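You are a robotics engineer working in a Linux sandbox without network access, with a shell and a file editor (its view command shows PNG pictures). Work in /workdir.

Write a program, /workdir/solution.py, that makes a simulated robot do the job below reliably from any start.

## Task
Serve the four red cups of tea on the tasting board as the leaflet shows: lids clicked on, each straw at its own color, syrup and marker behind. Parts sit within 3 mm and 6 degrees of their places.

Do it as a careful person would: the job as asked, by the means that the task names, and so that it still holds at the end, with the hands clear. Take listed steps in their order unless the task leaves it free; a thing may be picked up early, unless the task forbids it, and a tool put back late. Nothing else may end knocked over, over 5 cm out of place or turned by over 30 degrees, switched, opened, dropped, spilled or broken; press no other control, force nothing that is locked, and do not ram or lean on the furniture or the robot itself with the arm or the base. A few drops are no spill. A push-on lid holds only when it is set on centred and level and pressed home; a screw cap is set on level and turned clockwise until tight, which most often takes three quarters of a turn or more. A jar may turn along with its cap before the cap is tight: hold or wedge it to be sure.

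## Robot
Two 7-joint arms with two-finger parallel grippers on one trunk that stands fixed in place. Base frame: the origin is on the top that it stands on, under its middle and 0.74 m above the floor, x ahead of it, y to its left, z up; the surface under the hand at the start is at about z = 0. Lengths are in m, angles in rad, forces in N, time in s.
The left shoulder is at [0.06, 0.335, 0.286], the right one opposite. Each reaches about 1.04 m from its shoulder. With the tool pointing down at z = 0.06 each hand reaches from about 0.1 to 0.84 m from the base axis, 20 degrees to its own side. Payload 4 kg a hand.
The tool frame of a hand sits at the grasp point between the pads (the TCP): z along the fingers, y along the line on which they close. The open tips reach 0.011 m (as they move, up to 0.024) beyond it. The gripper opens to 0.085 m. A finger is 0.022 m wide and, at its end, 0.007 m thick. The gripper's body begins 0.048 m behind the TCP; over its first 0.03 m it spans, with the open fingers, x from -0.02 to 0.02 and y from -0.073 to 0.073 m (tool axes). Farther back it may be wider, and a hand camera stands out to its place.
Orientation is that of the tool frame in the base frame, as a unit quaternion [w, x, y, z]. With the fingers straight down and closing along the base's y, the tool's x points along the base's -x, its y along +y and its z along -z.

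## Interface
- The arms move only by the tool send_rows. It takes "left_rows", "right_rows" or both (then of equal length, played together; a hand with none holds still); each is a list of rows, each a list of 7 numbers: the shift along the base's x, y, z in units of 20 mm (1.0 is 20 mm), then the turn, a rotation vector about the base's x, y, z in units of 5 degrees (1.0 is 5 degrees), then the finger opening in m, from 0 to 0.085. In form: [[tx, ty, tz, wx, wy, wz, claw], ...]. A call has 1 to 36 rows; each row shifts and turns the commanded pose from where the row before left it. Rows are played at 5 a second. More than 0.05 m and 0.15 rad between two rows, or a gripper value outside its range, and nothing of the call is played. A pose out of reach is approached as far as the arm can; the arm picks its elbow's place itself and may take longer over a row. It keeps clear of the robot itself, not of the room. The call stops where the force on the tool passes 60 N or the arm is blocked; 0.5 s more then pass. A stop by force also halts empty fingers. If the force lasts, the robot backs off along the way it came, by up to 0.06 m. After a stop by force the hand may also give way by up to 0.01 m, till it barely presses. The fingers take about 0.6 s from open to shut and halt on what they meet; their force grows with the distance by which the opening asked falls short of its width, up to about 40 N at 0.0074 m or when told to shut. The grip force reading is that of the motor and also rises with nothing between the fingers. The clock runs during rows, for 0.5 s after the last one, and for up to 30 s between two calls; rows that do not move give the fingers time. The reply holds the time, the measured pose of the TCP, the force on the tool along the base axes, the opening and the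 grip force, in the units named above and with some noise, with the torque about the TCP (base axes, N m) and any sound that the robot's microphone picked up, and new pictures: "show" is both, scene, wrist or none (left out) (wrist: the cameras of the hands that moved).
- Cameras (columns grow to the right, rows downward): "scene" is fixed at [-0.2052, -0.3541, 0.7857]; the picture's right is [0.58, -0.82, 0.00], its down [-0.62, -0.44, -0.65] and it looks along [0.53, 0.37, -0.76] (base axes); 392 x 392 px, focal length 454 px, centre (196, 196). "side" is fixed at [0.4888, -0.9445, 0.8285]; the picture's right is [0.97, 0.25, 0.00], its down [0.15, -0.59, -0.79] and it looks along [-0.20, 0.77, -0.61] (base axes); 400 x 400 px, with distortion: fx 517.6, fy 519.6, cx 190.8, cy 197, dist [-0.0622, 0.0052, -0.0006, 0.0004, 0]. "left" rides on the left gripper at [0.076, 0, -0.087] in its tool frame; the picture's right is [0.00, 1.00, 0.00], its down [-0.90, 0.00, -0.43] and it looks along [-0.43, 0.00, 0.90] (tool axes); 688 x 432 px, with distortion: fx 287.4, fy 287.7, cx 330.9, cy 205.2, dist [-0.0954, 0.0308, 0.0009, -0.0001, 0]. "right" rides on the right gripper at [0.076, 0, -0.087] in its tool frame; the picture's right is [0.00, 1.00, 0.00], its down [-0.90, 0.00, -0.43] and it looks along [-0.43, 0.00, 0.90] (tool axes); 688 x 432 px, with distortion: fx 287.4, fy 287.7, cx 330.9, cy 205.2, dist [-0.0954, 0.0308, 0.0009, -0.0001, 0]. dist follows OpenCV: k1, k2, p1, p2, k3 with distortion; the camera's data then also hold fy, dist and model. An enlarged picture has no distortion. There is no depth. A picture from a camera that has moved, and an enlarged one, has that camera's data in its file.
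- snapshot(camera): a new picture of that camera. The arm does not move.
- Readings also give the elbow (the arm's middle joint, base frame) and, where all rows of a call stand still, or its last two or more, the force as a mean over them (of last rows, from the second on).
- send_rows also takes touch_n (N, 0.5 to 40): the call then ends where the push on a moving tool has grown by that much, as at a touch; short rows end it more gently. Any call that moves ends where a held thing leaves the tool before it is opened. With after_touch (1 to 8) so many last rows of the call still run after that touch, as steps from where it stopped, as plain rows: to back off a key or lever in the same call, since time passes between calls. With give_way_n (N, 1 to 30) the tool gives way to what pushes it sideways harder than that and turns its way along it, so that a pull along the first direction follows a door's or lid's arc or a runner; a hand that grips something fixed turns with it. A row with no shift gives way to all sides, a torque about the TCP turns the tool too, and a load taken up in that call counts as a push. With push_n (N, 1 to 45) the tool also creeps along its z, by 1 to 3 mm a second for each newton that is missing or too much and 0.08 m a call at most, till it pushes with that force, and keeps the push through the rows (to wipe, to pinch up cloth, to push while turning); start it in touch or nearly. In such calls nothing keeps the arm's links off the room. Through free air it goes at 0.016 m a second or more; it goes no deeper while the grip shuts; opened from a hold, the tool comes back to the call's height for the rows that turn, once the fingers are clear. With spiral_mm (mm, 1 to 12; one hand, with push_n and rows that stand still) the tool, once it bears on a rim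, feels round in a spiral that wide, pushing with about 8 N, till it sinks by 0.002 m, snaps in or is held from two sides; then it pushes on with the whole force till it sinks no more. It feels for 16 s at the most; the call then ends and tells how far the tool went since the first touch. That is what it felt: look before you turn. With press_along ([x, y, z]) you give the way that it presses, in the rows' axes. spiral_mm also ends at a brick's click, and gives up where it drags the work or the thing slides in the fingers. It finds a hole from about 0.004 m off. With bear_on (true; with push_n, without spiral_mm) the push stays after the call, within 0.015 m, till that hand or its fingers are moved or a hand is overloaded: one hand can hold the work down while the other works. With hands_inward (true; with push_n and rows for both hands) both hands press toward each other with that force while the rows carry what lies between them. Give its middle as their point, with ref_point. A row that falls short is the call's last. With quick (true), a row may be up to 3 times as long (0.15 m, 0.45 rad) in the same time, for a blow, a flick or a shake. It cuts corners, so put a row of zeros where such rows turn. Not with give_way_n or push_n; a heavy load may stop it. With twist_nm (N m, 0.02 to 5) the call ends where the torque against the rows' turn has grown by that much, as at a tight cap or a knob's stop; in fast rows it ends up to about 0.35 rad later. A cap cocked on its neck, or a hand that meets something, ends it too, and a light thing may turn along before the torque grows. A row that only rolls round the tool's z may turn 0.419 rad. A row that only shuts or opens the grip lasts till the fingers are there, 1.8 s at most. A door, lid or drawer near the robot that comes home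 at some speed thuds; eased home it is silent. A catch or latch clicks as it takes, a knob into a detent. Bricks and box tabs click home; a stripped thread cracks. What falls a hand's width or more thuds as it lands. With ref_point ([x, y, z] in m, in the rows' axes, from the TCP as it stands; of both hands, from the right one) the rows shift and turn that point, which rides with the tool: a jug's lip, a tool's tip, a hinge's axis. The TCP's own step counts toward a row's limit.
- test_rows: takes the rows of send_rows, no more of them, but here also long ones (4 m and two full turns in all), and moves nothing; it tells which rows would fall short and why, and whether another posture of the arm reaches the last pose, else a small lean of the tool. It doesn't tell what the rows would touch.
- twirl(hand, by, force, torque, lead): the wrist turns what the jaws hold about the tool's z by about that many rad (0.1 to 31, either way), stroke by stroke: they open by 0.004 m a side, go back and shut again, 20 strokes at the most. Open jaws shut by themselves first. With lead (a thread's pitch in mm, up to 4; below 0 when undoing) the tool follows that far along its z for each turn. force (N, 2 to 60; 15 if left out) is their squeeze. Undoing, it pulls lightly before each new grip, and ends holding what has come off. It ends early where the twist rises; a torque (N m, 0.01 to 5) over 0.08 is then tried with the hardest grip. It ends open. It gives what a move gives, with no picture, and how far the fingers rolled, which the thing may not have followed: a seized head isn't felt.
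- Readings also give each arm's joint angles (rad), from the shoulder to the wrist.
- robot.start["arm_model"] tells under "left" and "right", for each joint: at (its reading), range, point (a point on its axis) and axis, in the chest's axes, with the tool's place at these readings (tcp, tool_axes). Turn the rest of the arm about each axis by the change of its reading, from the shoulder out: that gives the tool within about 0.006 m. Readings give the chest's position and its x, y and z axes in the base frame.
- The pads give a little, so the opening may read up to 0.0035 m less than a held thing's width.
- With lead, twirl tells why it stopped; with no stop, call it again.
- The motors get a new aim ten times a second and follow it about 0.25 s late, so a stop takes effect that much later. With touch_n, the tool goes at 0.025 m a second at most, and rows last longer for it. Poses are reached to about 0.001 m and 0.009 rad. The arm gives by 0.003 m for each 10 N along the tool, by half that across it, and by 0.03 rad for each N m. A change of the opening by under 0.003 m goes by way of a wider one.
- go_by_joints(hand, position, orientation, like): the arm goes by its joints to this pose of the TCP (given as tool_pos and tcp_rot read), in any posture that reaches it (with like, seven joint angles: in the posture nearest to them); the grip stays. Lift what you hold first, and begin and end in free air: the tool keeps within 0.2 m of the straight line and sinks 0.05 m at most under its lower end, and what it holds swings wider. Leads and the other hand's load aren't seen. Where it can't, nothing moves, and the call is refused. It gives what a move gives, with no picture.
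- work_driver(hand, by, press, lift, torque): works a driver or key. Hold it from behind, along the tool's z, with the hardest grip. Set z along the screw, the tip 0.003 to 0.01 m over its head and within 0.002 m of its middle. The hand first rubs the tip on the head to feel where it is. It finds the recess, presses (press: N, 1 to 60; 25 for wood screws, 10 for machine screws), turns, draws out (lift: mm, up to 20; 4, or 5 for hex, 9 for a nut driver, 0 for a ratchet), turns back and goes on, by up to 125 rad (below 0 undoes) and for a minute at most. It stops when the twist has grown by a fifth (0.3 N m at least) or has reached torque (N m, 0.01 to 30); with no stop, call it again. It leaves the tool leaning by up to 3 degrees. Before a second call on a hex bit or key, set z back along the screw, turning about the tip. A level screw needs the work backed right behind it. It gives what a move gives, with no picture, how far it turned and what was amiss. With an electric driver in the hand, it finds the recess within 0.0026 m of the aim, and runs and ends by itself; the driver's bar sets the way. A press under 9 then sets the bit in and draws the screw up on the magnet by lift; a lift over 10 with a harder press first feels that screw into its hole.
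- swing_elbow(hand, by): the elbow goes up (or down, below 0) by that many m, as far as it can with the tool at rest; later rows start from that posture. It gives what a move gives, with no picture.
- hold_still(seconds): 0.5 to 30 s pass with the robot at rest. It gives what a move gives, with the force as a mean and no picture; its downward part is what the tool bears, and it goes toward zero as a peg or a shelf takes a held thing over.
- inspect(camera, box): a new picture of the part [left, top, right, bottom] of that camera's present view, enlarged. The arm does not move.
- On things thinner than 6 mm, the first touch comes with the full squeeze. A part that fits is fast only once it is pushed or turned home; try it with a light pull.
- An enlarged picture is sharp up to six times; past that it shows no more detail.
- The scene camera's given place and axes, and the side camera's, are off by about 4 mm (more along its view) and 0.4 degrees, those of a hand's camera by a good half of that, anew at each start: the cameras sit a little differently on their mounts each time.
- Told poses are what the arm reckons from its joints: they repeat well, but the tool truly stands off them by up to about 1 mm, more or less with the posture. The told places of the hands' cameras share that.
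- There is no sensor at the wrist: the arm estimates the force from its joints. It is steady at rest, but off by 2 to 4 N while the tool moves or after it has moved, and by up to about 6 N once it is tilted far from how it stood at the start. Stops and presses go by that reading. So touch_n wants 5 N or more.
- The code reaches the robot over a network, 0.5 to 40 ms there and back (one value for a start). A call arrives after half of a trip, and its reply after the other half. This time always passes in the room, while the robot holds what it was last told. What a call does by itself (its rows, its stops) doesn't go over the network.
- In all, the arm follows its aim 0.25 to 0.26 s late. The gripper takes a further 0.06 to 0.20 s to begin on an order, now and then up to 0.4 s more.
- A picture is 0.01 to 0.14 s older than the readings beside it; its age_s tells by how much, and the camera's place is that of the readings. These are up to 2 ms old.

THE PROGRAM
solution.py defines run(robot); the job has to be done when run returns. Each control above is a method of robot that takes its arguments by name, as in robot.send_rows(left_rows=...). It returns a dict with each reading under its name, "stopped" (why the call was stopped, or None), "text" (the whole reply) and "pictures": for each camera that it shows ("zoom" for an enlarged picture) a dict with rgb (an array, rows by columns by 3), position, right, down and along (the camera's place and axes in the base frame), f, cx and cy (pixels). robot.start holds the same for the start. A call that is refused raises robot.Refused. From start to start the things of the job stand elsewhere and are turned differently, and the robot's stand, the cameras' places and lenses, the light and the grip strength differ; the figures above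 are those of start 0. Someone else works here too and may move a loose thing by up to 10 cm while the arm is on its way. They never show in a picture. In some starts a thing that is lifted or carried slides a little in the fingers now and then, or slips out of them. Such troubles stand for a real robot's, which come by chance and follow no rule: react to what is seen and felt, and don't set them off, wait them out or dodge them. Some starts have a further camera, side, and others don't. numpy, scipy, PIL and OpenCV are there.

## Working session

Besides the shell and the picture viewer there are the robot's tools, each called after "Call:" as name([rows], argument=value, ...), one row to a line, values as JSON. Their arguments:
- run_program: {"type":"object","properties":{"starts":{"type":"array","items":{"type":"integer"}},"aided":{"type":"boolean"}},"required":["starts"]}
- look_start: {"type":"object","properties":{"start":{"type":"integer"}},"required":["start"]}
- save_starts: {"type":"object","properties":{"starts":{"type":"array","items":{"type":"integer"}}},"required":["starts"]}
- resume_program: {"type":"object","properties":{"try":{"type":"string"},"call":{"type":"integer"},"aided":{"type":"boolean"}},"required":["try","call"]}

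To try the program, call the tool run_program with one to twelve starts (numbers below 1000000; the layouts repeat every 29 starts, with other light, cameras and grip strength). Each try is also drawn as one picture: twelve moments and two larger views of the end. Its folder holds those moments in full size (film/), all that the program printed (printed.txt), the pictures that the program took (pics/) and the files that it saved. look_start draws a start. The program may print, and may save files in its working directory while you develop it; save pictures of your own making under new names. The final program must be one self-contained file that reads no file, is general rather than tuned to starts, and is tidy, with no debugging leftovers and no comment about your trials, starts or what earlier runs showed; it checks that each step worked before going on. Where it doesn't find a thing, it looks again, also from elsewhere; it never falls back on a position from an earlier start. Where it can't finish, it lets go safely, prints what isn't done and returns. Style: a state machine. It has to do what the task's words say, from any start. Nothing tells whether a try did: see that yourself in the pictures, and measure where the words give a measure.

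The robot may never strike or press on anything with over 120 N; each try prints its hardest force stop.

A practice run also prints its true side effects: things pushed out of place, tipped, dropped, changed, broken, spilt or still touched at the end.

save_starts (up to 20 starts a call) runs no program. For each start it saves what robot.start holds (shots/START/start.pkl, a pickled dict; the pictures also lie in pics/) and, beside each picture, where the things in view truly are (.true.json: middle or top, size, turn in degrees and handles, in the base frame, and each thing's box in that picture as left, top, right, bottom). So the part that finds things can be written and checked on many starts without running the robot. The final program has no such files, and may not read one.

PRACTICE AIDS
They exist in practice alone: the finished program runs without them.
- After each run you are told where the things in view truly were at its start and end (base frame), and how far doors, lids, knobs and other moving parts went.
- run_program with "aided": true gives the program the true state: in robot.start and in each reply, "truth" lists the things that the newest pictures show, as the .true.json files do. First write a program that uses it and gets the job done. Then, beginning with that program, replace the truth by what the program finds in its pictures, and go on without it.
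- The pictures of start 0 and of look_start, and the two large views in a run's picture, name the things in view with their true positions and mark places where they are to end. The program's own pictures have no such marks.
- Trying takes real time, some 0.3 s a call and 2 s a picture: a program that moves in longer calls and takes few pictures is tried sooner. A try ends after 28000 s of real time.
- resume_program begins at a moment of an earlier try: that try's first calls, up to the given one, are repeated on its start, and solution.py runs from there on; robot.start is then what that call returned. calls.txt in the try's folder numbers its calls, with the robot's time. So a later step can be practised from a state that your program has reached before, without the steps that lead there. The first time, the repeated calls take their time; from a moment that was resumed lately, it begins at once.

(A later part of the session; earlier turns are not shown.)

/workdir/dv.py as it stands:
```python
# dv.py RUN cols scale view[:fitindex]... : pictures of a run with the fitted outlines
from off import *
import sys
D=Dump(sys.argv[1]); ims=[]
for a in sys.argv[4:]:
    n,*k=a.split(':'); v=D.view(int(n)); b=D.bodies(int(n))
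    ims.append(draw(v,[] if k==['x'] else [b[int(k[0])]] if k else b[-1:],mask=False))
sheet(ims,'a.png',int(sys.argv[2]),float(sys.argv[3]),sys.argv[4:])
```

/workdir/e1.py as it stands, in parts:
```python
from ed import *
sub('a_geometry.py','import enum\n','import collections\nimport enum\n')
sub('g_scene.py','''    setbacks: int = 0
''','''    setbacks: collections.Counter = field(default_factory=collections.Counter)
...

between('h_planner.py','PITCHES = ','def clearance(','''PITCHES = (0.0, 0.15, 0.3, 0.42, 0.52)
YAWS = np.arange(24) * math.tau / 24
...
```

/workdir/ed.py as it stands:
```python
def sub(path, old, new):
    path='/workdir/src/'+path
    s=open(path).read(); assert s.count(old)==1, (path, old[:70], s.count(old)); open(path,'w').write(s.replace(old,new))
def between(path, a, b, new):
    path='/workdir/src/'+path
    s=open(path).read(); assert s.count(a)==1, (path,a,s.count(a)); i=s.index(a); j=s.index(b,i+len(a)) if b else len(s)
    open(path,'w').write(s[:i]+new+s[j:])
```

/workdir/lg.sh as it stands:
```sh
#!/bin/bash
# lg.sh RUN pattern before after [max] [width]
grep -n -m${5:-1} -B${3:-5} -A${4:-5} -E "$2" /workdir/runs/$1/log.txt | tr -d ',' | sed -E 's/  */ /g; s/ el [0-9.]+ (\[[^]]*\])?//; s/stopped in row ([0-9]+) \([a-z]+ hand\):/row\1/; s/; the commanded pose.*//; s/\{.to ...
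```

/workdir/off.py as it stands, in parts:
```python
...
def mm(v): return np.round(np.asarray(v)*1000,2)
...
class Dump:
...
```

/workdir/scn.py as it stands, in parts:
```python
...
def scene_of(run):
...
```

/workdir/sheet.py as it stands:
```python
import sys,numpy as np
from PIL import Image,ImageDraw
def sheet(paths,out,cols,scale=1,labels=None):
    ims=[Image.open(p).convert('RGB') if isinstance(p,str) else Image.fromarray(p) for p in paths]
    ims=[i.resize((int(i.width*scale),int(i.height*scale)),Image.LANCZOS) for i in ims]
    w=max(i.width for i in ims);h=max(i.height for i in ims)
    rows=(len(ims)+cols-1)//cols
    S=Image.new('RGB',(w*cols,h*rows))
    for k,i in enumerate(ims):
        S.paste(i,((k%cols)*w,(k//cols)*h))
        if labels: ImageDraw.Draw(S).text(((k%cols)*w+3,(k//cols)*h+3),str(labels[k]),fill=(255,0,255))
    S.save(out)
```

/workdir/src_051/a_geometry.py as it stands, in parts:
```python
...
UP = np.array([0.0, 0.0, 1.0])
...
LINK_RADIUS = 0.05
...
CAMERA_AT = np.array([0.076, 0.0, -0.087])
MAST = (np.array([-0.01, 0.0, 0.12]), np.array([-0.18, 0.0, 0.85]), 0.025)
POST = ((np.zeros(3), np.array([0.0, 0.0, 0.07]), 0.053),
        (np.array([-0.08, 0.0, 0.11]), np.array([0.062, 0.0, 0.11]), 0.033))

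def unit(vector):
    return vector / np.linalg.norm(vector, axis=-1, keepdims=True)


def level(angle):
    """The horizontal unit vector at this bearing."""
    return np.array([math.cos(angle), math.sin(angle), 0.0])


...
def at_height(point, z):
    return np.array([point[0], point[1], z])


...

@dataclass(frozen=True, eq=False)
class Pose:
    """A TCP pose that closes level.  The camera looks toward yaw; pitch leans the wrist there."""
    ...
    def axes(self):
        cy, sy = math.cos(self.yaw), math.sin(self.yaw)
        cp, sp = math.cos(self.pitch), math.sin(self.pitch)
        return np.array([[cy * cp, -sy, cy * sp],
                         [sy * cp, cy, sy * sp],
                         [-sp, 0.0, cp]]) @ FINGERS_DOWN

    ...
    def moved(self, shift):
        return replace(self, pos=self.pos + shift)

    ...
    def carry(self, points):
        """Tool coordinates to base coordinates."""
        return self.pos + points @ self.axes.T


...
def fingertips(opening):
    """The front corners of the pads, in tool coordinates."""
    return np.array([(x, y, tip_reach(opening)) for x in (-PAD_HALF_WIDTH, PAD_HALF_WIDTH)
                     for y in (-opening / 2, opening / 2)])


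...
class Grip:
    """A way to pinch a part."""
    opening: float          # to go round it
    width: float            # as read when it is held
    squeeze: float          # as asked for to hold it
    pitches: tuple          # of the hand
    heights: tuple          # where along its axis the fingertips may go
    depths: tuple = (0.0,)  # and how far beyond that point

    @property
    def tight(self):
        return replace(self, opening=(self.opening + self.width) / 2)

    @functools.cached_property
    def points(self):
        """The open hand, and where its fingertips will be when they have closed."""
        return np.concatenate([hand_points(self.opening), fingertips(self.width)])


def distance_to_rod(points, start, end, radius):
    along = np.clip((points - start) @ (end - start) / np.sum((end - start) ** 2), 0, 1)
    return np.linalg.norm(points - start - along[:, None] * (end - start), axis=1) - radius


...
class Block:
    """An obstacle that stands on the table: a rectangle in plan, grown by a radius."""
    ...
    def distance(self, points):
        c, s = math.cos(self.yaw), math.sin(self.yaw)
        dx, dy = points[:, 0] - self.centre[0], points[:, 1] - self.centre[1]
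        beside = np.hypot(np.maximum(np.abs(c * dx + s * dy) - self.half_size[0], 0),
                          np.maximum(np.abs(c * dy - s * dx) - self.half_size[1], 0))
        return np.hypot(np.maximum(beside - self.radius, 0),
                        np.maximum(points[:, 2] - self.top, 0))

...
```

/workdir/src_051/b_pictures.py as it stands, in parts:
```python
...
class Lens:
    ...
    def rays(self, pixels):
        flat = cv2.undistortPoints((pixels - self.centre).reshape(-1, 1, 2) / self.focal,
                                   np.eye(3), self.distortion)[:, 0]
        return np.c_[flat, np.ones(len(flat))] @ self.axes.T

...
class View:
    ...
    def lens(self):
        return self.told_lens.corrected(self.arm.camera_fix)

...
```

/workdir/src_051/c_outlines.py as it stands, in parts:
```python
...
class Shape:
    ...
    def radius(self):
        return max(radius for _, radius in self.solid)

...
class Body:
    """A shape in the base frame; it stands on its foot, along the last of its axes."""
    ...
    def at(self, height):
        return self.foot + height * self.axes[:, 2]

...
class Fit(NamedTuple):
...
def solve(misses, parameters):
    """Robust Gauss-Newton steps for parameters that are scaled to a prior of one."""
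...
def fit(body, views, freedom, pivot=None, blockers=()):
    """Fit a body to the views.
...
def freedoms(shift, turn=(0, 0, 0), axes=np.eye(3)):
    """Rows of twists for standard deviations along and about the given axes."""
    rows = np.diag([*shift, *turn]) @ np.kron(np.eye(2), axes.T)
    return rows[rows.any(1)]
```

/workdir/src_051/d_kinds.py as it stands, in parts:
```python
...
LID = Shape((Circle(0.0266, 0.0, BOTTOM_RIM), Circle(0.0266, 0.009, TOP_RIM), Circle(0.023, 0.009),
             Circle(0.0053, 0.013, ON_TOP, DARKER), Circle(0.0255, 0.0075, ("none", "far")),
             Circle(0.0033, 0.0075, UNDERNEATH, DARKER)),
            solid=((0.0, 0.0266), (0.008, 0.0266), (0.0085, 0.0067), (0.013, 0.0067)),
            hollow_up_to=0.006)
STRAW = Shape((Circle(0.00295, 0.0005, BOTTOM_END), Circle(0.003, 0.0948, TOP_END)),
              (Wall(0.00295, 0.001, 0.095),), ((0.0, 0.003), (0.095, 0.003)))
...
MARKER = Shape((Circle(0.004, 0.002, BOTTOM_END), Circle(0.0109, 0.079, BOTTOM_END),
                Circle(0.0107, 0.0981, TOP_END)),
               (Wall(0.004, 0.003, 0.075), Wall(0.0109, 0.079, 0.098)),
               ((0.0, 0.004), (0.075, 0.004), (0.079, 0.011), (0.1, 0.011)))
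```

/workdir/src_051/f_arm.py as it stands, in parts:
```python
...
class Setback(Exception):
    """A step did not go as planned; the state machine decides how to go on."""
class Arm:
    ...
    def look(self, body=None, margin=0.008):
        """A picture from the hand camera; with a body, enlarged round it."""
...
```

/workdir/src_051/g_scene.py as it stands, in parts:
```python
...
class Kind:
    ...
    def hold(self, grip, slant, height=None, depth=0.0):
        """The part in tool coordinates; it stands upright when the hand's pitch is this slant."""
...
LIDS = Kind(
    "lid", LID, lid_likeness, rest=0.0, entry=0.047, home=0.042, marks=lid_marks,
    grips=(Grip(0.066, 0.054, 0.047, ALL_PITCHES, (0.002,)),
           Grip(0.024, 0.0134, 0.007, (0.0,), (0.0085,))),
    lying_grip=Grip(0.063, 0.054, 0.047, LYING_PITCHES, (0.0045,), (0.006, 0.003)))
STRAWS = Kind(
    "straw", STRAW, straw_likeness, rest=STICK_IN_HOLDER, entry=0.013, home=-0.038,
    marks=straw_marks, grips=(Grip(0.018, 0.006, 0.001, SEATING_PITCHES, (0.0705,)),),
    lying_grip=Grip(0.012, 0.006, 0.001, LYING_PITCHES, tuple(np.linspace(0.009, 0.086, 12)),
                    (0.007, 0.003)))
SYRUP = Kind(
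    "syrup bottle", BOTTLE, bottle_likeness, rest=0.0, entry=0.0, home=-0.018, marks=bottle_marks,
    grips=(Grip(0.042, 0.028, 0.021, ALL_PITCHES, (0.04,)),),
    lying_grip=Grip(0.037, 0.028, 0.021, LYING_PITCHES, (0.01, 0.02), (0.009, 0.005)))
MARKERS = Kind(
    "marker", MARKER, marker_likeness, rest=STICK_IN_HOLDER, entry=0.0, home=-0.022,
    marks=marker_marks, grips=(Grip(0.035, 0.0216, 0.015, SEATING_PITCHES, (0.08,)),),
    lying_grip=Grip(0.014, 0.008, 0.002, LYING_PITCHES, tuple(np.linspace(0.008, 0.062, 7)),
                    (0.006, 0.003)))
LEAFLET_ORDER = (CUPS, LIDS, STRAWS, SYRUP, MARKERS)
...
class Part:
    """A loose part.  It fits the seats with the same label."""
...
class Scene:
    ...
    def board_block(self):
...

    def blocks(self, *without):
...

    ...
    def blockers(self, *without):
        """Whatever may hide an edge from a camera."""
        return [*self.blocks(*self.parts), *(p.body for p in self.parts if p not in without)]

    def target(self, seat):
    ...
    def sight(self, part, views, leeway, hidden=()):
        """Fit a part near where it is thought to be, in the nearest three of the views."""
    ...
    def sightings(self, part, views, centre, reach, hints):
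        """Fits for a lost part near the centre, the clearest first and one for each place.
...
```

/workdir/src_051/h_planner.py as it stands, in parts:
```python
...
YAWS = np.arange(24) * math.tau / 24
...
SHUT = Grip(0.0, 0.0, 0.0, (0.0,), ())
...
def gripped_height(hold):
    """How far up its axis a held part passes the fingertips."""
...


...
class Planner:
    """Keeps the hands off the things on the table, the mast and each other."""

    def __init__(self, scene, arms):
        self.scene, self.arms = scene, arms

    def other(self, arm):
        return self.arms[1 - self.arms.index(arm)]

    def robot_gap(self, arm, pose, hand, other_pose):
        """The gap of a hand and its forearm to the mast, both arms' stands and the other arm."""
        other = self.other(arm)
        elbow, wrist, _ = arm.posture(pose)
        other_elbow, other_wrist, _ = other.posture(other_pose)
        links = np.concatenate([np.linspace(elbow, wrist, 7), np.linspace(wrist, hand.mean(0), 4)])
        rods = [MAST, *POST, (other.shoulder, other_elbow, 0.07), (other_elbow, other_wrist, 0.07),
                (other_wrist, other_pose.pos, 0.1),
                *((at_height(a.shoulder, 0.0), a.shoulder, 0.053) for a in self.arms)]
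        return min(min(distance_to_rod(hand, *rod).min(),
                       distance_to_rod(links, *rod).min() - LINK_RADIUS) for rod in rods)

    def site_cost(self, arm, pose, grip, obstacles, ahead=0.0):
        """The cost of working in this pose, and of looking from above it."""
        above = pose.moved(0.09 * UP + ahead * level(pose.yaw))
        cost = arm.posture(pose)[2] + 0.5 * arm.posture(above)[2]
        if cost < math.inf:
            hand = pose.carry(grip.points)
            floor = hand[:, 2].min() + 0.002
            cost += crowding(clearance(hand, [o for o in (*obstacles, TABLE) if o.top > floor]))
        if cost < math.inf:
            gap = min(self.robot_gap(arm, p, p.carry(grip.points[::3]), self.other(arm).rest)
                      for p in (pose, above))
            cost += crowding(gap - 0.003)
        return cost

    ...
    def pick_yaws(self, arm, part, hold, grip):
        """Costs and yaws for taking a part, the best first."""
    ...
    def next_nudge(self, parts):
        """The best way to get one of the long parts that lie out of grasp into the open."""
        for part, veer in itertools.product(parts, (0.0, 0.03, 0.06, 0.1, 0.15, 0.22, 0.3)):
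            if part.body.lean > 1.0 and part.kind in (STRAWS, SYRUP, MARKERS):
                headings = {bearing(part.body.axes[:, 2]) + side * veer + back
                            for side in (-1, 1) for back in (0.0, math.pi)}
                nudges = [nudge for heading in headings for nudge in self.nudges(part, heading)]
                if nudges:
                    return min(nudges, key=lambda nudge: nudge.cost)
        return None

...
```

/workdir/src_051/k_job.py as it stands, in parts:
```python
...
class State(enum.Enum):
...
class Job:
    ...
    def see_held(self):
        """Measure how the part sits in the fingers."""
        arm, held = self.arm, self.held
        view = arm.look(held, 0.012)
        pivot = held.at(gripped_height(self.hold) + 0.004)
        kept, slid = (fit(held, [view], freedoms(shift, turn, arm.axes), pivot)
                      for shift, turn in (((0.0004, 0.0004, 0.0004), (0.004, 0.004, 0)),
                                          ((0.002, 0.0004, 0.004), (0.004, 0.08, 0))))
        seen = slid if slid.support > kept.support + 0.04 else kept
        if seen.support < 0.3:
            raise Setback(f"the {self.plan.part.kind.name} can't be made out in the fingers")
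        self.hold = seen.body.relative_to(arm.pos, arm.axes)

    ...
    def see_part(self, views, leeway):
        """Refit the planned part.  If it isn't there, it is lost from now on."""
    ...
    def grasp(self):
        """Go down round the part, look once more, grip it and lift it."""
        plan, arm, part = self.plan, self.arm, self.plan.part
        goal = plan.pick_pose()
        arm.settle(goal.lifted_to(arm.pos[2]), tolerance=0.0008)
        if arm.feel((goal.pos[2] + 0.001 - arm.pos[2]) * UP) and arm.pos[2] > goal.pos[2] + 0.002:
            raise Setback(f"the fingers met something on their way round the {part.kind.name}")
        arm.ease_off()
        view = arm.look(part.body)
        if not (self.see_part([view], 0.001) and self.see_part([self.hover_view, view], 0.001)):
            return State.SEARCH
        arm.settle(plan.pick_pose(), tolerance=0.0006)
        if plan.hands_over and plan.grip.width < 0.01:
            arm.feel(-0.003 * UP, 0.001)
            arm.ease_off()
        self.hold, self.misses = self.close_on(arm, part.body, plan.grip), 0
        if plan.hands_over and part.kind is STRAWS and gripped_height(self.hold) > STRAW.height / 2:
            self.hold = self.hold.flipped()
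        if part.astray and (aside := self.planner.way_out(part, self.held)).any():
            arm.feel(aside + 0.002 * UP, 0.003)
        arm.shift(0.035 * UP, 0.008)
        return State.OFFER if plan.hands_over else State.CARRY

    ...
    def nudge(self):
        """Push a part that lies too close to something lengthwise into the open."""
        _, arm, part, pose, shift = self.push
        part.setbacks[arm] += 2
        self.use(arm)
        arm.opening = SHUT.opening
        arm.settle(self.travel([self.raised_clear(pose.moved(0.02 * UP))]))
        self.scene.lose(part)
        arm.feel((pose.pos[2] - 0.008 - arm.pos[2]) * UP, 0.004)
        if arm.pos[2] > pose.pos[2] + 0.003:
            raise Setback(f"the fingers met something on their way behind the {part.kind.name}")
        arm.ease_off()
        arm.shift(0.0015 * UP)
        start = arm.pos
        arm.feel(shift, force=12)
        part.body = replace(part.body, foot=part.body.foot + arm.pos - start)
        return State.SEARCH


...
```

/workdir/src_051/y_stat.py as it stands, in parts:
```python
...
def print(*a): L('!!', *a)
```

View /workdir/a.png

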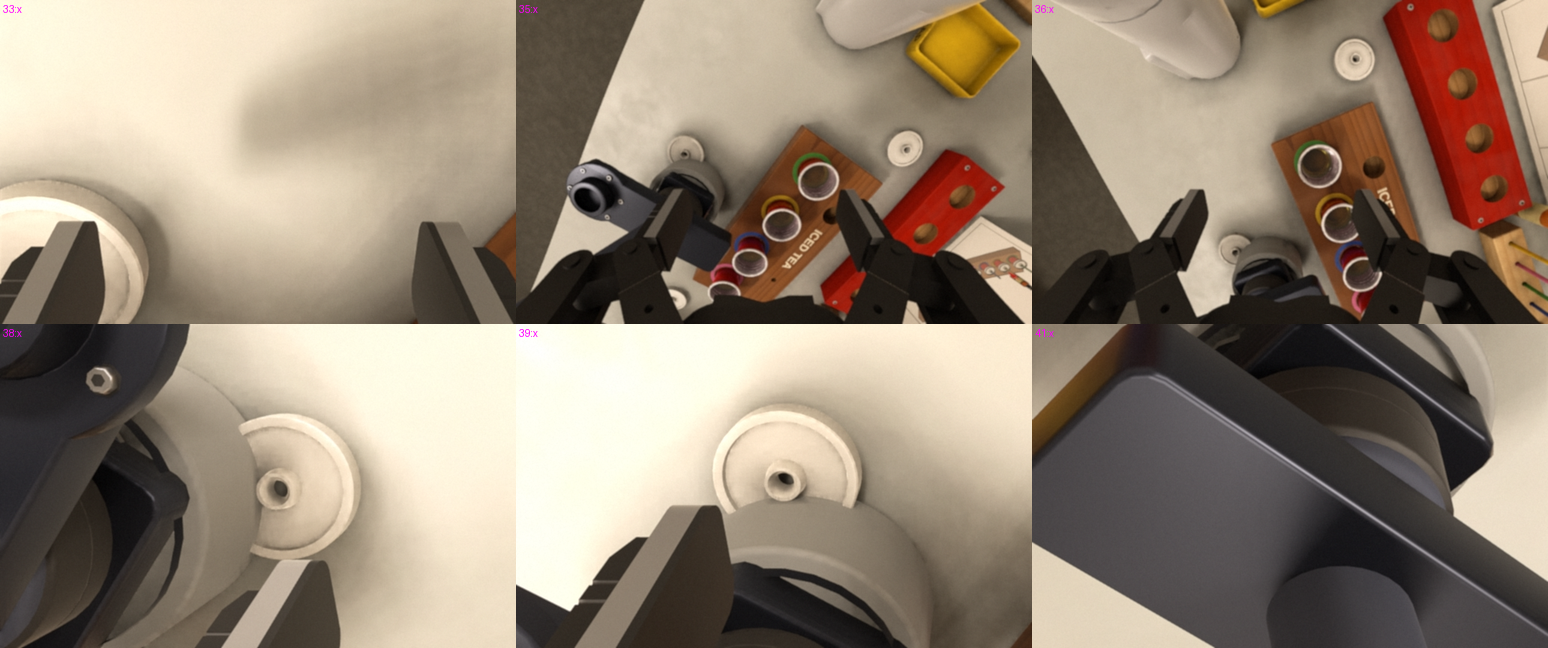

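```bash
cd /workdir && grep -n "fit marker \[13[1-6]\]" runs/052_start99/log.txt | cut -c1-130; ./lg.sh 052_start103 "499.3 APPROACH" 0 14 1 150; ./lg.sh 052_start104 "610.8 NUDGE" 0 16 1 170; python3 dv.py 052_start99 2 0.75 131 134 && cp a.png b.png && python3 dv.py 052_start103 2 0.75 79 80 && python3 -c "
from PIL import Image
a,b=Image.open('b.png'),Image.open('a.png'); c=Image.new('RGB',(a.width,a.height+b.height)); c.paste(a,(0,0)); c.paste(b,(0,a.height)); c.save('a.png')"
```

```text
618:1009.4    fit marker [131] 0.27 [244.4, -59.3, 57.3] d [-0.3, 0.3, 0.0] lean [0.1, -0.0] 
619:1009.4    fit marker [131] 0.26 [243.4, -59.3, 57.6] d [-1.4, 0.4, 0.3] lean [0.7, -0.0] 
626:1012.0    fit marker [132] 0.28 [244.6, -58.7, 56.8] d [-0.2, 0.3, 0.0] lean [0.1, -0.0] 
627:1012.0    fit marker [132] 0.27 [243.8, -58.7, 57.1] d [-0.9, 0.3, 0.3] lean [0.5, -0.0] 
634:1014.7    fit marker [133] 0.27 [245.1, -59.0, 57.1] d [-0.2, 0.3, 0.0] lean [-0.1, 0.2] 
635:1014.7    fit marker [133] 0.27 [244.5, -59.0, 57.4] d [-0.8, 0.3, 0.3] lean [0.2, 0.2] 
642:1017.3    fit marker [134] 0.27 [245.1, -60.2, 57.5] d [-0.2, 0.3, 0.0] lean [-0.1, 0.2] 
643:1017.3    fit marker [134] 0.36 [244.6, -58.7, 58.1] d [-0.7, 1.8, 0.6] lean [-0.1, -0.4] 
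647:1019.2    fit marker [136] 0.8 [190.5, -57.7, 58.8] d [0.3, 1.1, 0.2] lean [0.1, -1.9] 
648:1019.2    fit marker [136] 0.8 [190.6, -57.7, 58.6] d [0.4, 1.1, 0.1] lean [0.2, -1.8] 
422: 499.3 APPROACH the green straw right cost 9.8 yaw -1.8 slant -1.57 h 0.065 [327.0 86.2 2.2] lean 1.57
423- 505.5 #353 r 28r [312.2 22.9 79.3] F [-0.2 -1.0 0.7] w 0.0122 0.0 
424- 505.5 fit straw [79] 0.77 [330.5 87.9 3.4] d [3.5 1.7 1.1] lean [-12.9 -55.8] 
425- 505.5 colour green {'blue': 0.0 'pink': 0.0 'green': 1.0 'yellow': 0.0}
426- 505.5 GRASP
427- 506.6 #355 r 2r [316.5 23.8 79.8] F [-1.3 -0.2 1.3] w 0.0122 0.1
428- 507.5 #356 r 2r [315.4 25.1 78.4] F [0.0 -0.1 1.7] w 0.0122 0.2
429- 508.5 #357 r 2r [315.4 24.9 79.8] F [-1.7 -0.3 -0.7] w 0.0122 0.0
430- 511.4 #358 r 12r [315.7 24.6 25.5] F [-0.8 0.1 1.0] w 0.0122 0.1 T 
431- 511.4 fit straw [80] 0.32 [329.8 88.4 3.4] d [-0.7 0.5 0.1] lean [-12.8 -55.8] 
432- 511.4 SEARCH
433- 513.1 #360 r 5r [315.5 24.6 80.6] F [-0.9 0.1 0.3] w 0.0122 0.0
434- 517.7 #362 r 20r [247.0 41.3 195.3] F [-0.7 0.7 1.1] w 0.0853 0.0 
435- 520.4 #365 r 10r [345.0 1.8 194.0] F [-1.9 -0.7 0.7] w 0.0853 0.1 
436- 523.6 #368 r 12r [349.9 108.2 194.6] F [-0.8 -1.4 1.3] w 0.0853 0.1 
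465: 610.8 NUDGE
466- 622.2 #394 r 22r [339.3 -602.9 360.1] F [1.5 -0.6 0.5] w 0.0179 0.0 
467- 629.7 #396 l 34r [377.4 -103.2 84.3] F [1.4 0.0 3.3] w 0.0 26.4 
468- 630.7 #397 l 2r [378.1 -103.7 85.4] F [0.1 -0.5 1.2] w 0.0 26.3
469- 631.6 #398 l 2r [378.1 -103.7 85.4] F [0.6 0.4 1.3] w 0.0 26.2
470- 632.6 #399 l 2r [377.1 -104.5 85.3] F [2.1 -0.5 3.0] w 0.0 26.7
471- 633.5 #400 l 2r [377.5 -103.0 85.3] F [1.7 0.0 1.7] w 0.0 26.7
472- 634.5 #401 l 2r [378.2 -103.8 85.4] F [0.6 1.7 2.1] w 0.0 26.5
473- 638.6 #402 l 19r [377.6 -103.9 24.0] F [0.3 2.3 1.9] w 0.0 26.9 T row18 TOUCH
474- 639.6 #403 l 2r [377.6 -103.8 24.9] F [1.8 1.7 2.0] w 0.0 27.1
475- 648.4 #404 l 36r [353.0 95.9 25.4] F [0.2 0.5 1.5] w 0.0 26.5 {'touch_n': 12} 
476- 648.4 SEARCH
477- 650.0 #405 l 5r [353.2 95.5 75.9] F [1.1 0.4 0.9] w 0.0 26.5
478- 652.5 #407 l 9r [296.8 161.2 202.2] F [1.7 0.3 3.3] w 0.0851 0.0
479- 655.2 #410 l 10r [380.1 200.7 194.6] F [1.5 2.1 1.5] w 0.0851 0.0 
480- 657.9 #413 l 10r [384.9 93.9 194.1] F [-0.5 -0.6 2.5] w 0.0851 0.0 
481- 662.2 #416 l 18r [411.6 254.4 213.4] F [1.0 -0.6 1.7] w 0.0851 0.0 
```

View /workdir/a.png

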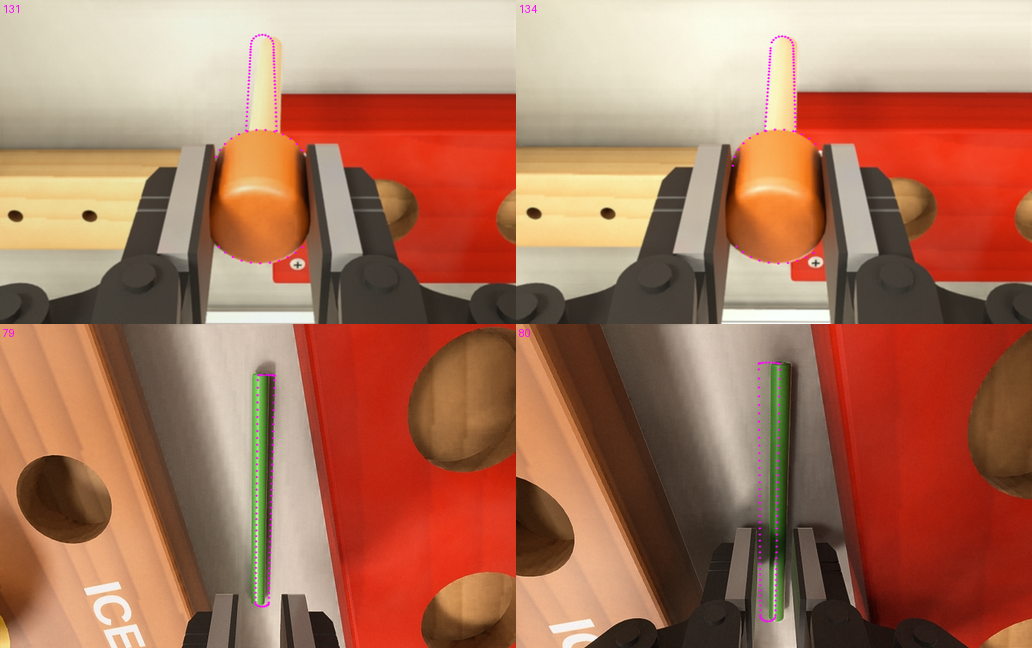

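```bash
cd /workdir && cat off.py | head -70; cat t29.py
```

```text
import pickle, numpy as np, cv2, types
import sol
from sol import *
from sheet import sheet
def fake(fix=None,gains=None):
    return types.SimpleNamespace(camera_fix=np.zeros(6) if fix is None else fix, colour_gains=np.ones(3) if gains is None else gains)
def mkview(pic,arm,pos,axes,width):
    arm.pos,arm.axes,arm.width=np.array(pos),axes,width
    return View(pic,arm)
def old(run,name,arm,side='left'):
    d=pickle.load(open(f'runs/{run}/{name}.pkl','rb')); r=d[2]; w,x,y,z=r[side+'_tcp_rot']
    return mkview(d[0],arm,r[side+'_tool_pos'],Rotation.from_quat([x,y,z,w]).as_matrix(),r[side+'_width']),d[1]
def draw(view,bodies,blockers=(),up=1,crop=None,mask=True):
    im=view.rgb.copy()
    if mask: im[...,1]=np.where(view.clear>0,im[...,1],im[...,1]*0.7+50)
    im=cv2.resize(im.astype(np.uint8),None,fx=up,fy=up,interpolation=cv2.INTER_CUBIC)
    allp=[]
    for b in bodies:
        e=Edges(b,view,blockers)
        for p in e.pixels: cv2.circle(im,tuple(np.round(((p+0.5)*up-0.5)*16).astype(int).tolist()),14,(255,0,255),-1,cv2.LINE_AA,4)
        allp.append(view.lens.project(b.at(b.shape.height/2)))
    if crop:
        c=(np.mean(allp,0)*up).astype(int); im=cv2.getRectSubPix(im,(crop,crop),(float(c[0]),float(c[1])))
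    return im
def mm(v): return np.round(np.asarray(v)*1000,2)
SH={'cup':CUP,'pcup':PINCHED_CUP,'lid':LID,'straw':STRAW,'bottle':BOTTLE,'marker':MARKER,'board':BOARD,'ring':RING,'big':BIG_HOLE,'small':SMALL_HOLE}
class Dump:
    def __init__(s,run):
        s.d=pickle.load(open(f'runs/{run}/dump.pkl','rb')); s.arms={k:fake(s.d['fix'][k],s.d['gains'][k]) for k in s.d['fix']}
        s.fits=s.d['fits']
    def view(s,n):
        x=s.d['views'][n]; p=dict(x['pic'],rgb=cv2.imdecode(x['png'],1))
        v=mkview(p,s.arms[x['side']],x['pos'],x['axes'],x['width']); v.truth=x['truth']; v.state=x['state']; v.n=n; v.side=x['side']; return v
    def bodies(s,n): return [Body(SH[f[1]],f[3],f[4]) for f in s.fits if n in f[2]]
from scn import *
import time
import sys
for run in sys.argv[1:]:
    D=Dump(run); sc,pl=scene_of(run); K={k.name:k for k in LEAFLET_ORDER}; seen=set()
    for c in D.d['noplan']:
        sc.board=Body(BOARD,*c['board']); sc.parts=[Part(K[k],Body(K[k].shape,f,a),l) for k,l,f,a in c['parts']]
        for s,i in zip(sc.seats,c['seated']): s.part=None if i is None else sc.parts[i]
        p=sc.parts[c['part']]; key=tuple(mm(p.body.middle).round())
        if key in seen: continue
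        seen.add(key)
        sc.parts=[q for q in sc.parts if q is p or not q.fallen]
        seats=[s for s in sc.seats if s.kind is p.kind and not s.part]
        b=min(pl.plans(seats,[p]),key=lambda x:x.cost,default=None)
        t=time.time(); d=pl.next_nudge([p]); t=time.time()-t
        after=None
        if d:
            p.body=replace(p.body,foot=p.body.foot+0.93*d.shift); a=min(pl.plans(seats,[p]),key=lambda x:x.cost,default=None); after=a and round(a.cost,1)
        print(run,[int(k) for k in key],'plan',b and round(b.cost,1),'drag',d and (round(float(d.cost),1),d.arm.side,mm(d.pose.pos).round().tolist(),round(float(d.pose.yaw),2),mm(d.shift).round().tolist()),'after',after,round(t,1))
```

```bash
cd /workdir && cat scn.py && cat > t30.py <<'EOF'
# map of pick feasibility for a flat lid round the robot's post and stands
from scn import *
import sys
sc,pl=scene_of(sys.argv[1])
lid=[p for p in sc.parts if p.kind is LIDS][0]
sc.parts=[p for p in sc.parts if p.kind is not LIDS]+[lid]
ys=np.arange(0.26,-0.27,-0.02)
print('      '+''.join(f'{round(y*100):4d}' for y in ys))
for x in np.arange(0.09,-0.11,-0.02):
    row=''
    for y in ys:
        lid.body=Body(LID,np.array([x,y,0.0]))
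        if math.hypot(x,y)<0.04 or sc.board_block.distance(lid.body.foot[None])[0]<0.027: row+='   .'; continue
        best=math.inf;tag=''
        for gi,grip in enumerate(LIDS.grips):
            for g in (grip,grip.tight):
                if best==math.inf:
                    arm=pl.arms[int(y>0)]
                    best,pt=min((pl.pick_yaws(arm,lid,LIDS.hold(g,p),g)[0][0],p) for p in g.pitches); tag='b' if gi else '-' if pt<0 else ' '
        row+='   X' if best==math.inf else f'{min(round(best),99):3d}{tag}'
    print(f'{round(x*100):5d} '+row)
EOF
time python3 t30.py 052_start99
```

```text
# scenes for offline planning tests
from off import *
import os
class Rob:
    Refused=RuntimeError
    def __init__(s,n): s.start=pickle.load(open(f'shots/{n}/start.pkl','rb'))
def scene_of(run):
    f=f'runs/{run}/scene.pkl'
    D=Dump(run)
    if not os.path.exists(f):
        vs=[D.view(n) for n in range(len(D.d['views'])) if D.d['views'][n]['state']=='survey']
        sc=Scene(); sc.track_board(vs[-3:]); sc.take_stock(vs)
        pickle.dump(dict(board=(sc.board.foot,sc.board.axes),stands=[vars(b) for b in sc.stands],parts=[(p.kind.name,p.label,p.body.foot,p.body.axes) for p in sc.parts],
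          clutter=sc.clutter.tree.data,seats=[s.label for s in sc.seats if s.kind is STRAWS]),open(f,'wb'))
    d=pickle.load(open(f,'rb')); sc=Scene(); K={k.name:k for k in LEAFLET_ORDER}
    sc.board=Body(BOARD,*d['board']); sc.stands=[Block(**b) for b in d['stands']]
    sc.parts=[Part(K[k],Body(K[k].shape,f,a),l) for k,l,f,a in d['parts']]
    r=sc.stands[0]; sc.leaflets=Leaflets(r.centre+0.045*level(r.yaw),level(r.yaw))
    sc.clutter=Clutter.__new__(Clutter); sc.clutter.tree=spatial.cKDTree(d['clutter'])
    hole=lambda sh,sp: Body(sh,np.array([*sp,0.0]))
    sc.seats=[Seat('bottle',SYRUP,hole=hole(BIG_HOLE,BIG_HOLE_SPOT)),Seat('marker',MARKERS,hole=hole(SMALL_HOLE,SMALL_HOLE_SPOT))]
    for i,(sp,c) in enumerate(zip(RING_SPOTS,d['seats'])):
        cup=Seat('cup',CUPS,i,hole=hole(RING,sp)); lid=Seat('lid',LIDS,below=cup); sc.seats+=[cup,lid,Seat('straw',STRAWS,c,below=lid)]
    rob=Rob(0); arms=[Arm(rob,'right'),Arm(rob,'left')]
    for a in arms: a.pos,a.axes=a.rest.pos,a.rest.axes
    return sc,Planner(sc,arms)
def fill(sc,kind,count=4):
    for seat in [s for s in sc.seats if s.kind is kind and not s.part][:count]:
        p=[p for p in sc.free_parts(kind) if p.label==seat.label][0]
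        p.body=Body(kind.shape,sc.target(seat).foot+kind.home*UP); seat.part=p
        26  24  22  20  18  16  14  12  10   8   6   4   2   0  -2  -4  -6  -8 -10 -12 -14 -16 -18 -20 -22 -24 -26
    9    X  1-  1-  3-   .   .   .   .   .   .   .   .   .   .   .   .   .   .   .   .   .   .  3-  1-  1-  2-   X
    7    X  1-  1-  1-   .   .   .   .   .   .   .   .   .   .   .   .   .   .   .   .   .   .  0-  1-  1-  1-   X
    5    X  1-  1-  1-  1-  2-  6-  6-   X   X   X   X   X   X   X   X   X   X   X   .   .  0-  1-  1-  0-  1-   X
    3    X  1-  0-  0-  0-  0-  3-   X   X   X   X   X   .   .   .   X   X   X   X   X  2-  0-  0-  0-  0-  1-   X
    1   1-  0-  0-  0-  0-  0-  3-   X   X   X   X   X   .   .   .   X   X   X   X   X  3-  0-  0-  0-  0-  1-   X
   -1   1-  0-  0-  0-  0-  0-  2-   X   X   X   X   X   .   .   .   X   X   X   X   X  2-  0-  0-  0-  0-  0-  1-
   -3   0-  0-  0-  0-  0-  0-  2-   X   X   X   X   X   .   .   .   X   X   X   X   X  2-  0-  0-  0-  0-  0-  0-
   -5   0-  0-  0-  0-  0-  1-  1-   X   X   X   X   X   X   X   X   X   X   X   X   X  1-  1-  0-  0-  0-  0-  0-
   -7   0-  0-  0-  0-  2-  0-  1-   X   X   X   X   X   X   X   X   X   X   X   X   X  1-  0-  0-  0-  0-  0-  0-
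   -9   0-  0-  0-  0-  0-  2-  1-   X   X   X   X   X   X   X   X   X   X   X   X   X  1-  3-  0-  0-  0-  0-  0-
real	0m33.904s
user	0m33.390s
sys	0m0.915s
```

```bash
cd /workdir && cat > t30.py <<'EOF'
# map of pick feasibility for a flat lid round the robot's post and stands
from scn import *
import sys
sc,pl=scene_of(sys.argv[1])
lid=[p for p in sc.parts if p.kind is LIDS][0]
sc.parts=[p for p in sc.parts if p.kind is not LIDS]+[lid]
ys=np.r_[np.arange(0.34,0.25,-0.02),np.arange(0.14,-0.001,-0.02)]
print('      '+''.join(f'{round(y*100):4d}  ' for y in ys))
for x in np.arange(0.15,-0.11,-0.02):
    row=''
    for y in ys:
        lid.body=Body(LID,np.array([x,y,0.0]))
        if math.hypot(x,y)<0.04 or math.hypot(x-0.06,y-0.335)<0.075 or sc.board_block.distance(lid.body.foot[None])[0]<0.027: row+='   .  '; continue
        best=math.inf;tag=''
        for gi,grip in enumerate(LIDS.grips):
            for g in (grip,grip.tight):
                if best==math.inf:
                    best,pt,sd=min((pl.pick_yaws(arm,lid,LIDS.hold(g,p),g)[0][0],p,arm.side) for p in g.pitches for arm in pl.arms); tag=sd[0]+('b' if gi else '-' if pt<0 else ' ')
        row+='   X  ' if best==math.inf else f'{min(round(best),99):4d}{tag}'
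    print(f'{round(x*100):5d} '+row)
EOF
time python3 t30.py 052_start99
```

```text
        34    32    30    28    26    14    12    10     8     6     4     2     0  
   15    X     X     X     4r-   1r    .     .     .     .     .     .     .     .  
   13    .     .     X     6r-   1r-   .     .     .     .     .     .     .     .  
   11    .     .     .     .     1r-   .     .     .     .     .     .     .     .  
    9    .     .     .     .     2r-   .     .     .     .     .     .     .     .  
    7    .     .     .     .     7r-   .     .     .     .     .     .     .     .  
    5    .     .     .     .     6r-   0r    3r    8r    X     X     X     X     X  
    3    .     .     .     .     3r-   0r    1r    3r-   6r-   X     X     .     .  
    1    .     .     .     .     1l-   0r    0r    0r-   2r-   X     X     .     .  
   -1    .     .     X     6r-   1l-   0r    0r    0r-   0r-   X     X     .     .  
   -3    X     X     X     1l-   0l-   0r    0r    0r-   1r-   X     X     .     .  
   -5    X     X     X     1l-   0l-   0r    0r    1r-   1r-   X     X     X     X  
   -7    4r    4r    1l-   0l-   0l-   0r    0r    0r-   2r-   X     X     X     X  
   -9    2r    1r    0r    0l-   0l-   0r    0r    0r    0r-   X     X     X     X  
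real	0m47.513s
user	0m47.483s
sys	0m0.053s
```

```bash
cd /workdir && cat > t31.py <<'EOF'
from scn import *
import sys,time
sc,pl=scene_of(sys.argv[1])
lid=[p for p in sc.parts if p.kind is LIDS][0]
sc.parts=[p for p in sc.parts if p.kind is not LIDS]+[lid]
bases=[Block(p,0.3,0.053) for p in (0*UP,*(a.shoulder for a in pl.arms))]
def drags(part):
    body,obstacles=part.body,sc.obstacles(part)
    for heading in YAWS[::2]:
        pts=body.middle+np.outer([0,0.01,0.025,0.05],level(heading))
        gaps=np.array([o.distance(pts) for o in obstacles+bases])
        if not (gaps>np.minimum(gaps[:,:1],0.03)-0.001).all() or gaps[:,-1].min()<gaps[:,0].min()+0.01: continue
        spot=body.middle+0.019*level(heading)
        for arm,yaw,pitch in itertools.product(pl.arms,YAWS,(0.3,0.55,0.8,-0.3,-0.55,-0.7)):
            pose=Pose(0*UP,yaw,pitch); tips=pose.carry(fingertips(0.0)); low=tips[tips[:,2]<tips[:,2].min()+0.001].mean(0)
            pose=pose.moved(spot-low)
            c=pl.site_cost(arm,pose,SHUT,obstacles)
            if c<math.inf:
                c=max(c,pl.site_cost(arm,pose.moved(0.05*level(heading)),SHUT,obstacles))
                if c<math.inf: yield round(c,1),arm.side,round(heading,2),round(yaw,2),pitch
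for x,y in [(-0.033,0.046),(0.0,0.06),(0.03,0.055),(0.05,0.07),(-0.06,0.06),(0.0,0.04),(-0.07,0.03),(0.14,0.31),(-0.02,0.31),(0.13,0.30)]:
    lid.body=Body(LID,np.array([x,y,0.0])); t=time.time(); d=sorted(drags(lid)); print(x,y,len(d),d[:3],round(time.time()-t,1))
EOF
python3 t31.py 052_start99
```

```text
-0.033 0.046 0 [] 1.6
0.0 0.06 5 [(np.float64(3.6), 'right', np.float64(1.57), np.float64(0.52), 0.8), (np.float64(4.6), 'right', np.float64(1.57), np.float64(4.97), -0.3), (np.float64(5.1), 'right', np.float64(1.05), np.float64(3.93), -0.55)] 1.8
0.03 0.055 10 [(np.float64(4.3), 'right', np.float64(1.57), np.float64(4.71), -0.3), (np.float64(4.5), 'right', np.float64(1.57), np.float64(4.45), -0.3), (np.float64(4.7), 'right', np.float64(1.57), np.float64(5.24), -0.55)] 0.8
0.05 0.07 15 [(np.float64(1.3), 'right', np.float64(2.09), np.float64(4.19), -0.3), (np.float64(1.3), 'right', np.float64(2.09), np.float64(4.97), -0.3), (np.float64(1.6), 'right', np.float64(2.62), np.float64(4.71), -0.3)] 0.5
-0.06 0.06 3 [(np.float64(3.7), 'right', np.float64(1.57), np.float64(4.71), -0.55), (np.float64(4.6), 'right', np.float64(2.09), np.float64(4.45), -0.55), (np.float64(5.0), 'right', np.float64(2.09), np.float64(1.31), 0.55)] 1.4
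0.0 0.04 0 [] 1.7
-0.07 0.03 0 [] 1.4
0.14 0.31 0 [] 0.6
-0.02 0.31 3 [(0.0, 'left', np.float64(4.19), np.float64(1.05), -0.7), (np.float64(2.6), 'left', np.float64(3.67), np.float64(1.31), -0.7), (np.float64(4.6), 'left', np.float64(4.71), np.float64(1.05), -0.7)] 1.2
0.13 0.3 6 [(np.float64(3.0), 'right', np.float64(4.71), np.float64(5.5), 0.8), (np.float64(3.2), 'right', np.float64(4.71), np.float64(2.09), -0.55), (np.float64(4.2), 'right', np.float64(5.24), np.float64(5.5), 0.8)] 0.8
```

```bash
cd /workdir && cat > e2.py <<'EOF'
from ed import *
A,B,C,D,E,F,G,H,K=('a_geometry.py','b_pictures.py','c_outlines.py','d_kinds.py','e_search.py','f_arm.py','g_scene.py','h_planner.py','k_job.py')
between(A,'MAST = (np.array','\n\ndef unit','')
between(A,'def distance_to_rod','@dataclass\nclass Block','''class Rod(NamedTuple):
    """A part of the robot, as a line grown by a radius."""
    start: np.ndarray
    end: np.ndarray
    radius: float

    def distance(self, points):
        offsets, span = points - self.start, self.end - self.start
        along = np.clip(offsets @ span / (span @ span), 0, 1)
        return np.linalg.norm(offsets - along[..., None] * span, axis=-1) - self.radius

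    def hides(self, points, eye):
        return (self.distance(np.linspace(points, eye, 16)) < 0).any(0)


TRUNK = (Rod(np.zeros(3), np.array([0.0, 0.0, 0.07]), 0.053),
         Rod(np.array([-0.08, 0.0, 0.11]), np.array([0.062, 0.0, 0.11]), 0.033),
         Rod(np.array([-0.01, 0.0, 0.12]), np.array([-0.18, 0.0, 0.85]), 0.025))


''')
between(H,'''        rods = [MAST, *POST,''','''    def site_cost''','''        rods = [*TRUNK, *(Rod(at_height(a.shoulder, 0.0), a.shoulder, 0.053) for a in self.arms),
                Rod(other.shoulder, other_elbow, 0.07), Rod(other_elbow, other_wrist, 0.07),
                Rod(other_wrist, other_pose.pos, 0.1)]
        return min(min(rod.distance(hand).min(), rod.distance(links).min() - LINK_RADIUS)
                   for rod in rods)

''')
sub(H,'things on the table, the mast and each other','things on the table, the trunk and each other')
sub(H,'its forearm to the mast, both','its forearm to the trunk, both')
sub(G,'''        return [*self.blocks(*self.parts), *(p.body for p in self.parts if p not in without)]
''','''        return [*TRUNK, *self.blocks(*self.parts),
                *(part.body for part in self.parts if part not in without)]
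''')
sub(G,'''    @property
    def block(self):
''','''    @property
    def may_roll(self):
        return self.body.lean > 1.0 and self.kind in (STRAWS, SYRUP, MARKERS)

    @property
    def block(self):
''')
sub(H,'''            if part.body.lean > 1.0 and part.kind in (STRAWS, SYRUP, MARKERS):
''','''            if part.may_roll:
''')
between(K,'''        """Measure how the part sits in the fingers."""''','''        if seen.support < 0.3:
            raise Setback(f"the {self.plan.part.kind.name} can't be made out in''','''        """Measure how the part sits in the fingers: as before, slid or cocked between the pads."""
        arm, held = self.arm, self.held
        view, seen = arm.look(held, 0.012), Fit(held, 0.0)
        pivot = held.at(gripped_height(self.hold) + 0.004)
        for shift, turn, lead in (((0.0004, 0.0004, 0.0004), (0.004, 0.004, 0), 0.0),
                                  ((0.002, 0.0004, 0.004), (0.004, 0.08, 0), 0.04),
                                  ((0.002, 0.0004, 0.002), (0.04, 0.08, 0), 0.15)):
            rival = fit(held, [view], freedoms(shift, turn, arm.axes), pivot)
            if rival.support > seen.support + lead:
                seen = rival
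''')
sub(K,'''        if not (self.see_part([view], 0.001) and self.see_part([self.hover_view, view], 0.001)):
            return State.SEARCH
''','''        leeway, views = (0.0025, [view]) if part.may_roll else (0.001, [self.hover_view, view])
        if not (self.see_part([view], leeway) and self.see_part(views, 0.001)):
            return State.SEARCH
''')
sub(K,'''foot=part.body.foot + arm.pos - start)''','''foot=part.body.foot + (arm.pos - start) / 2)''')
EOF
python3 e2.py && ./build.sh && sed -n 22,36p src/a_geometry.py && cat > t32.py <<'EOF'
from scn import *
import time
D=Dump('052_start99')
for n in (131,132,133,134,136):
    v=D.view(n); f=[f for f in D.fits if n in f[2]][0]; held=Body(MARKER,f[6],f[7]); pivot=held.at(0.084)
    t=time.time(); r=fit(held,[v],freedoms((0.002,0.0004,0.002),(0.04,0.08,0),v.tool_axes),pivot)
    print(n,round(f[5],2),round(r.support,2),mm(r.body.foot-held.foot),np.degrees(r.body.axes[:2,2]).round(1),round(time.time()-t,2))
sc,pl=scene_of('052_start99'); K={k.name:k for k in LEAFLET_ORDER}
for c in D.d['finds']:
    if c['kind']!='lid': continue
    sc.parts=[Part(K[k],Body(K[k].shape,f,a),l) for k,l,f,a in c['parts']]
    r=list(sc.sightings(Part(LIDS,None),[D.view(n) for n in c['views']],c['centre'],c['reach'],[Body(LID,*h) for h in c['hints']]))
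    print(c['views'],c['reach'],[(round(float(s.support),2),mm(s.body.middle).round().tolist(),round(math.degrees(s.body.lean))) for s in r[:2]])
D=Dump('052_start103'); v=D.view(80); f=[f for f in D.fits if 80 in f[2]][0]
sc,pl=scene_of('052_start103'); p=Part(STRAWS,Body(STRAW,f[6],f[7])); r=sc.sight(p,[v],0.0025); print(r.support,mm(r.body.foot-f[6]))
EOF
python3 t32.py
```

```text
# ---------------------------------------------------------------------------------------------

UP = np.array([0.0, 0.0, 1.0])
FINGERS_DOWN = np.diag([-1.0, 1.0, -1.0])
UPPER_ARM, FOREARM, WRIST_TO_TCP = 0.4208, 0.3143, 0.3095
LINK_RADIUS = 0.05
ARM_STIFFNESS = 3300
FULLY_OPEN = 0.085
PAD_HALF_WIDTH = 0.011
CAMERA_AT = np.array([0.076, 0.0, -0.087])


def unit(vector):
    return vector / np.linalg.norm(vector, axis=-1, keepdims=True)

131 0.27 0.68 [-0.73  3.43  0.36] [ 0.2 -2.1] 0.09
132 0.28 0.7 [-0.41  3.31  0.39] [ 0.2 -2.1] 0.09
133 0.27 0.69 [-0.56  3.39  0.34] [-0.  -1.8] 0.09
134 0.27 0.7 [-0.51  3.34  0.27] [-0.  -1.8] 0.09
136 0.8 0.83 [ 0.6   1.35 -0.69] [ 0.4 -2.3] 0.09
[34, 35, 36, 37] 0.2 [(0.66, [-33.0, 46.0, 12.0], 161)]
[38, 39, 40, 41] 0.05 [(0.43, [-32.0, 46.0, 11.0], 161), (0.0, [2.0, 13.0, 11.0], 54)]
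[42, 43, 44, 45] 0.2 []
[46, 47, 48, 49] 0.2 [(0.89, [-172.0, 458.0, 55.0], 95), (0.86, [-175.0, 493.0, 23.0], 95)]
[50] 0.2 [(0.96, [-112.0, 34.0, 27.0], 50), (0.0, [-96.0, 33.0, 25.0], 130)]
[53, 54] 0.05 [(0.88, [-85.0, 55.0, 16.0], 137), (0.86, [-82.0, 21.0, 48.0], 137)]
0.651102 [ 4.38 -0.41  0.41]
```

```bash
cd /workdir && cat > t33.py <<'EOF'
from scn import *
D=Dump('052_start99')
v=D.view(35); rays=[(v.lens.origin,unit(v.lens.rays(np.array([[97.,260.]]))[0]))]
for n,p in ((50,(-0.112,0.034,0.027)),(53,(-0.085,0.055,0.016))):
    o=D.view(n).lens.origin; rays.append((o,unit(np.array(p)-o)))
A=sum(np.eye(3)-np.outer(d,d) for o,d in rays); b=sum((np.eye(3)-np.outer(d,d))@o for o,d in rays); print(np.linalg.solve(A,b))
ims=[]
for n in (35,50,53,37):
    v=D.view(n); im=v.rgb.copy()
    g=np.stack(np.meshgrid(np.arange(688.),np.arange(432.)),-1); r=v.lens.rays(g); pts=v.lens.origin-r*(v.lens.origin[2]/np.minimum(r[:,2:],-0.05))
    for k,rod in enumerate(TRUNK):
        m=rod.hides(pts,v.lens.origin).reshape(432,688).astype(np.uint8); e=cv2.morphologyEx(m,cv2.MORPH_GRADIENT,np.ones((3,3)))>0
        im[e]=[(255,0,0),(0,255,0),(0,0,255)][k]
    ims.append(im.astype(np.uint8))
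sheet(ims,'a.png',2,0.8,['35','50','53','37'])
EOF
python3 t33.py
```

```text
[-0.08197304 -0.01683858  0.08649541]Traceback (most recent call last):
  File "/workdir/t33.py", line 13, in <module>
    im[e]=[(255,0,0),(0,255,0),(0,0,255)][k]
    ~~^^^
IndexError: boolean index did not match indexed array along axis 0; size of axis is 433 but size of corresponding boolean axis is 432
```

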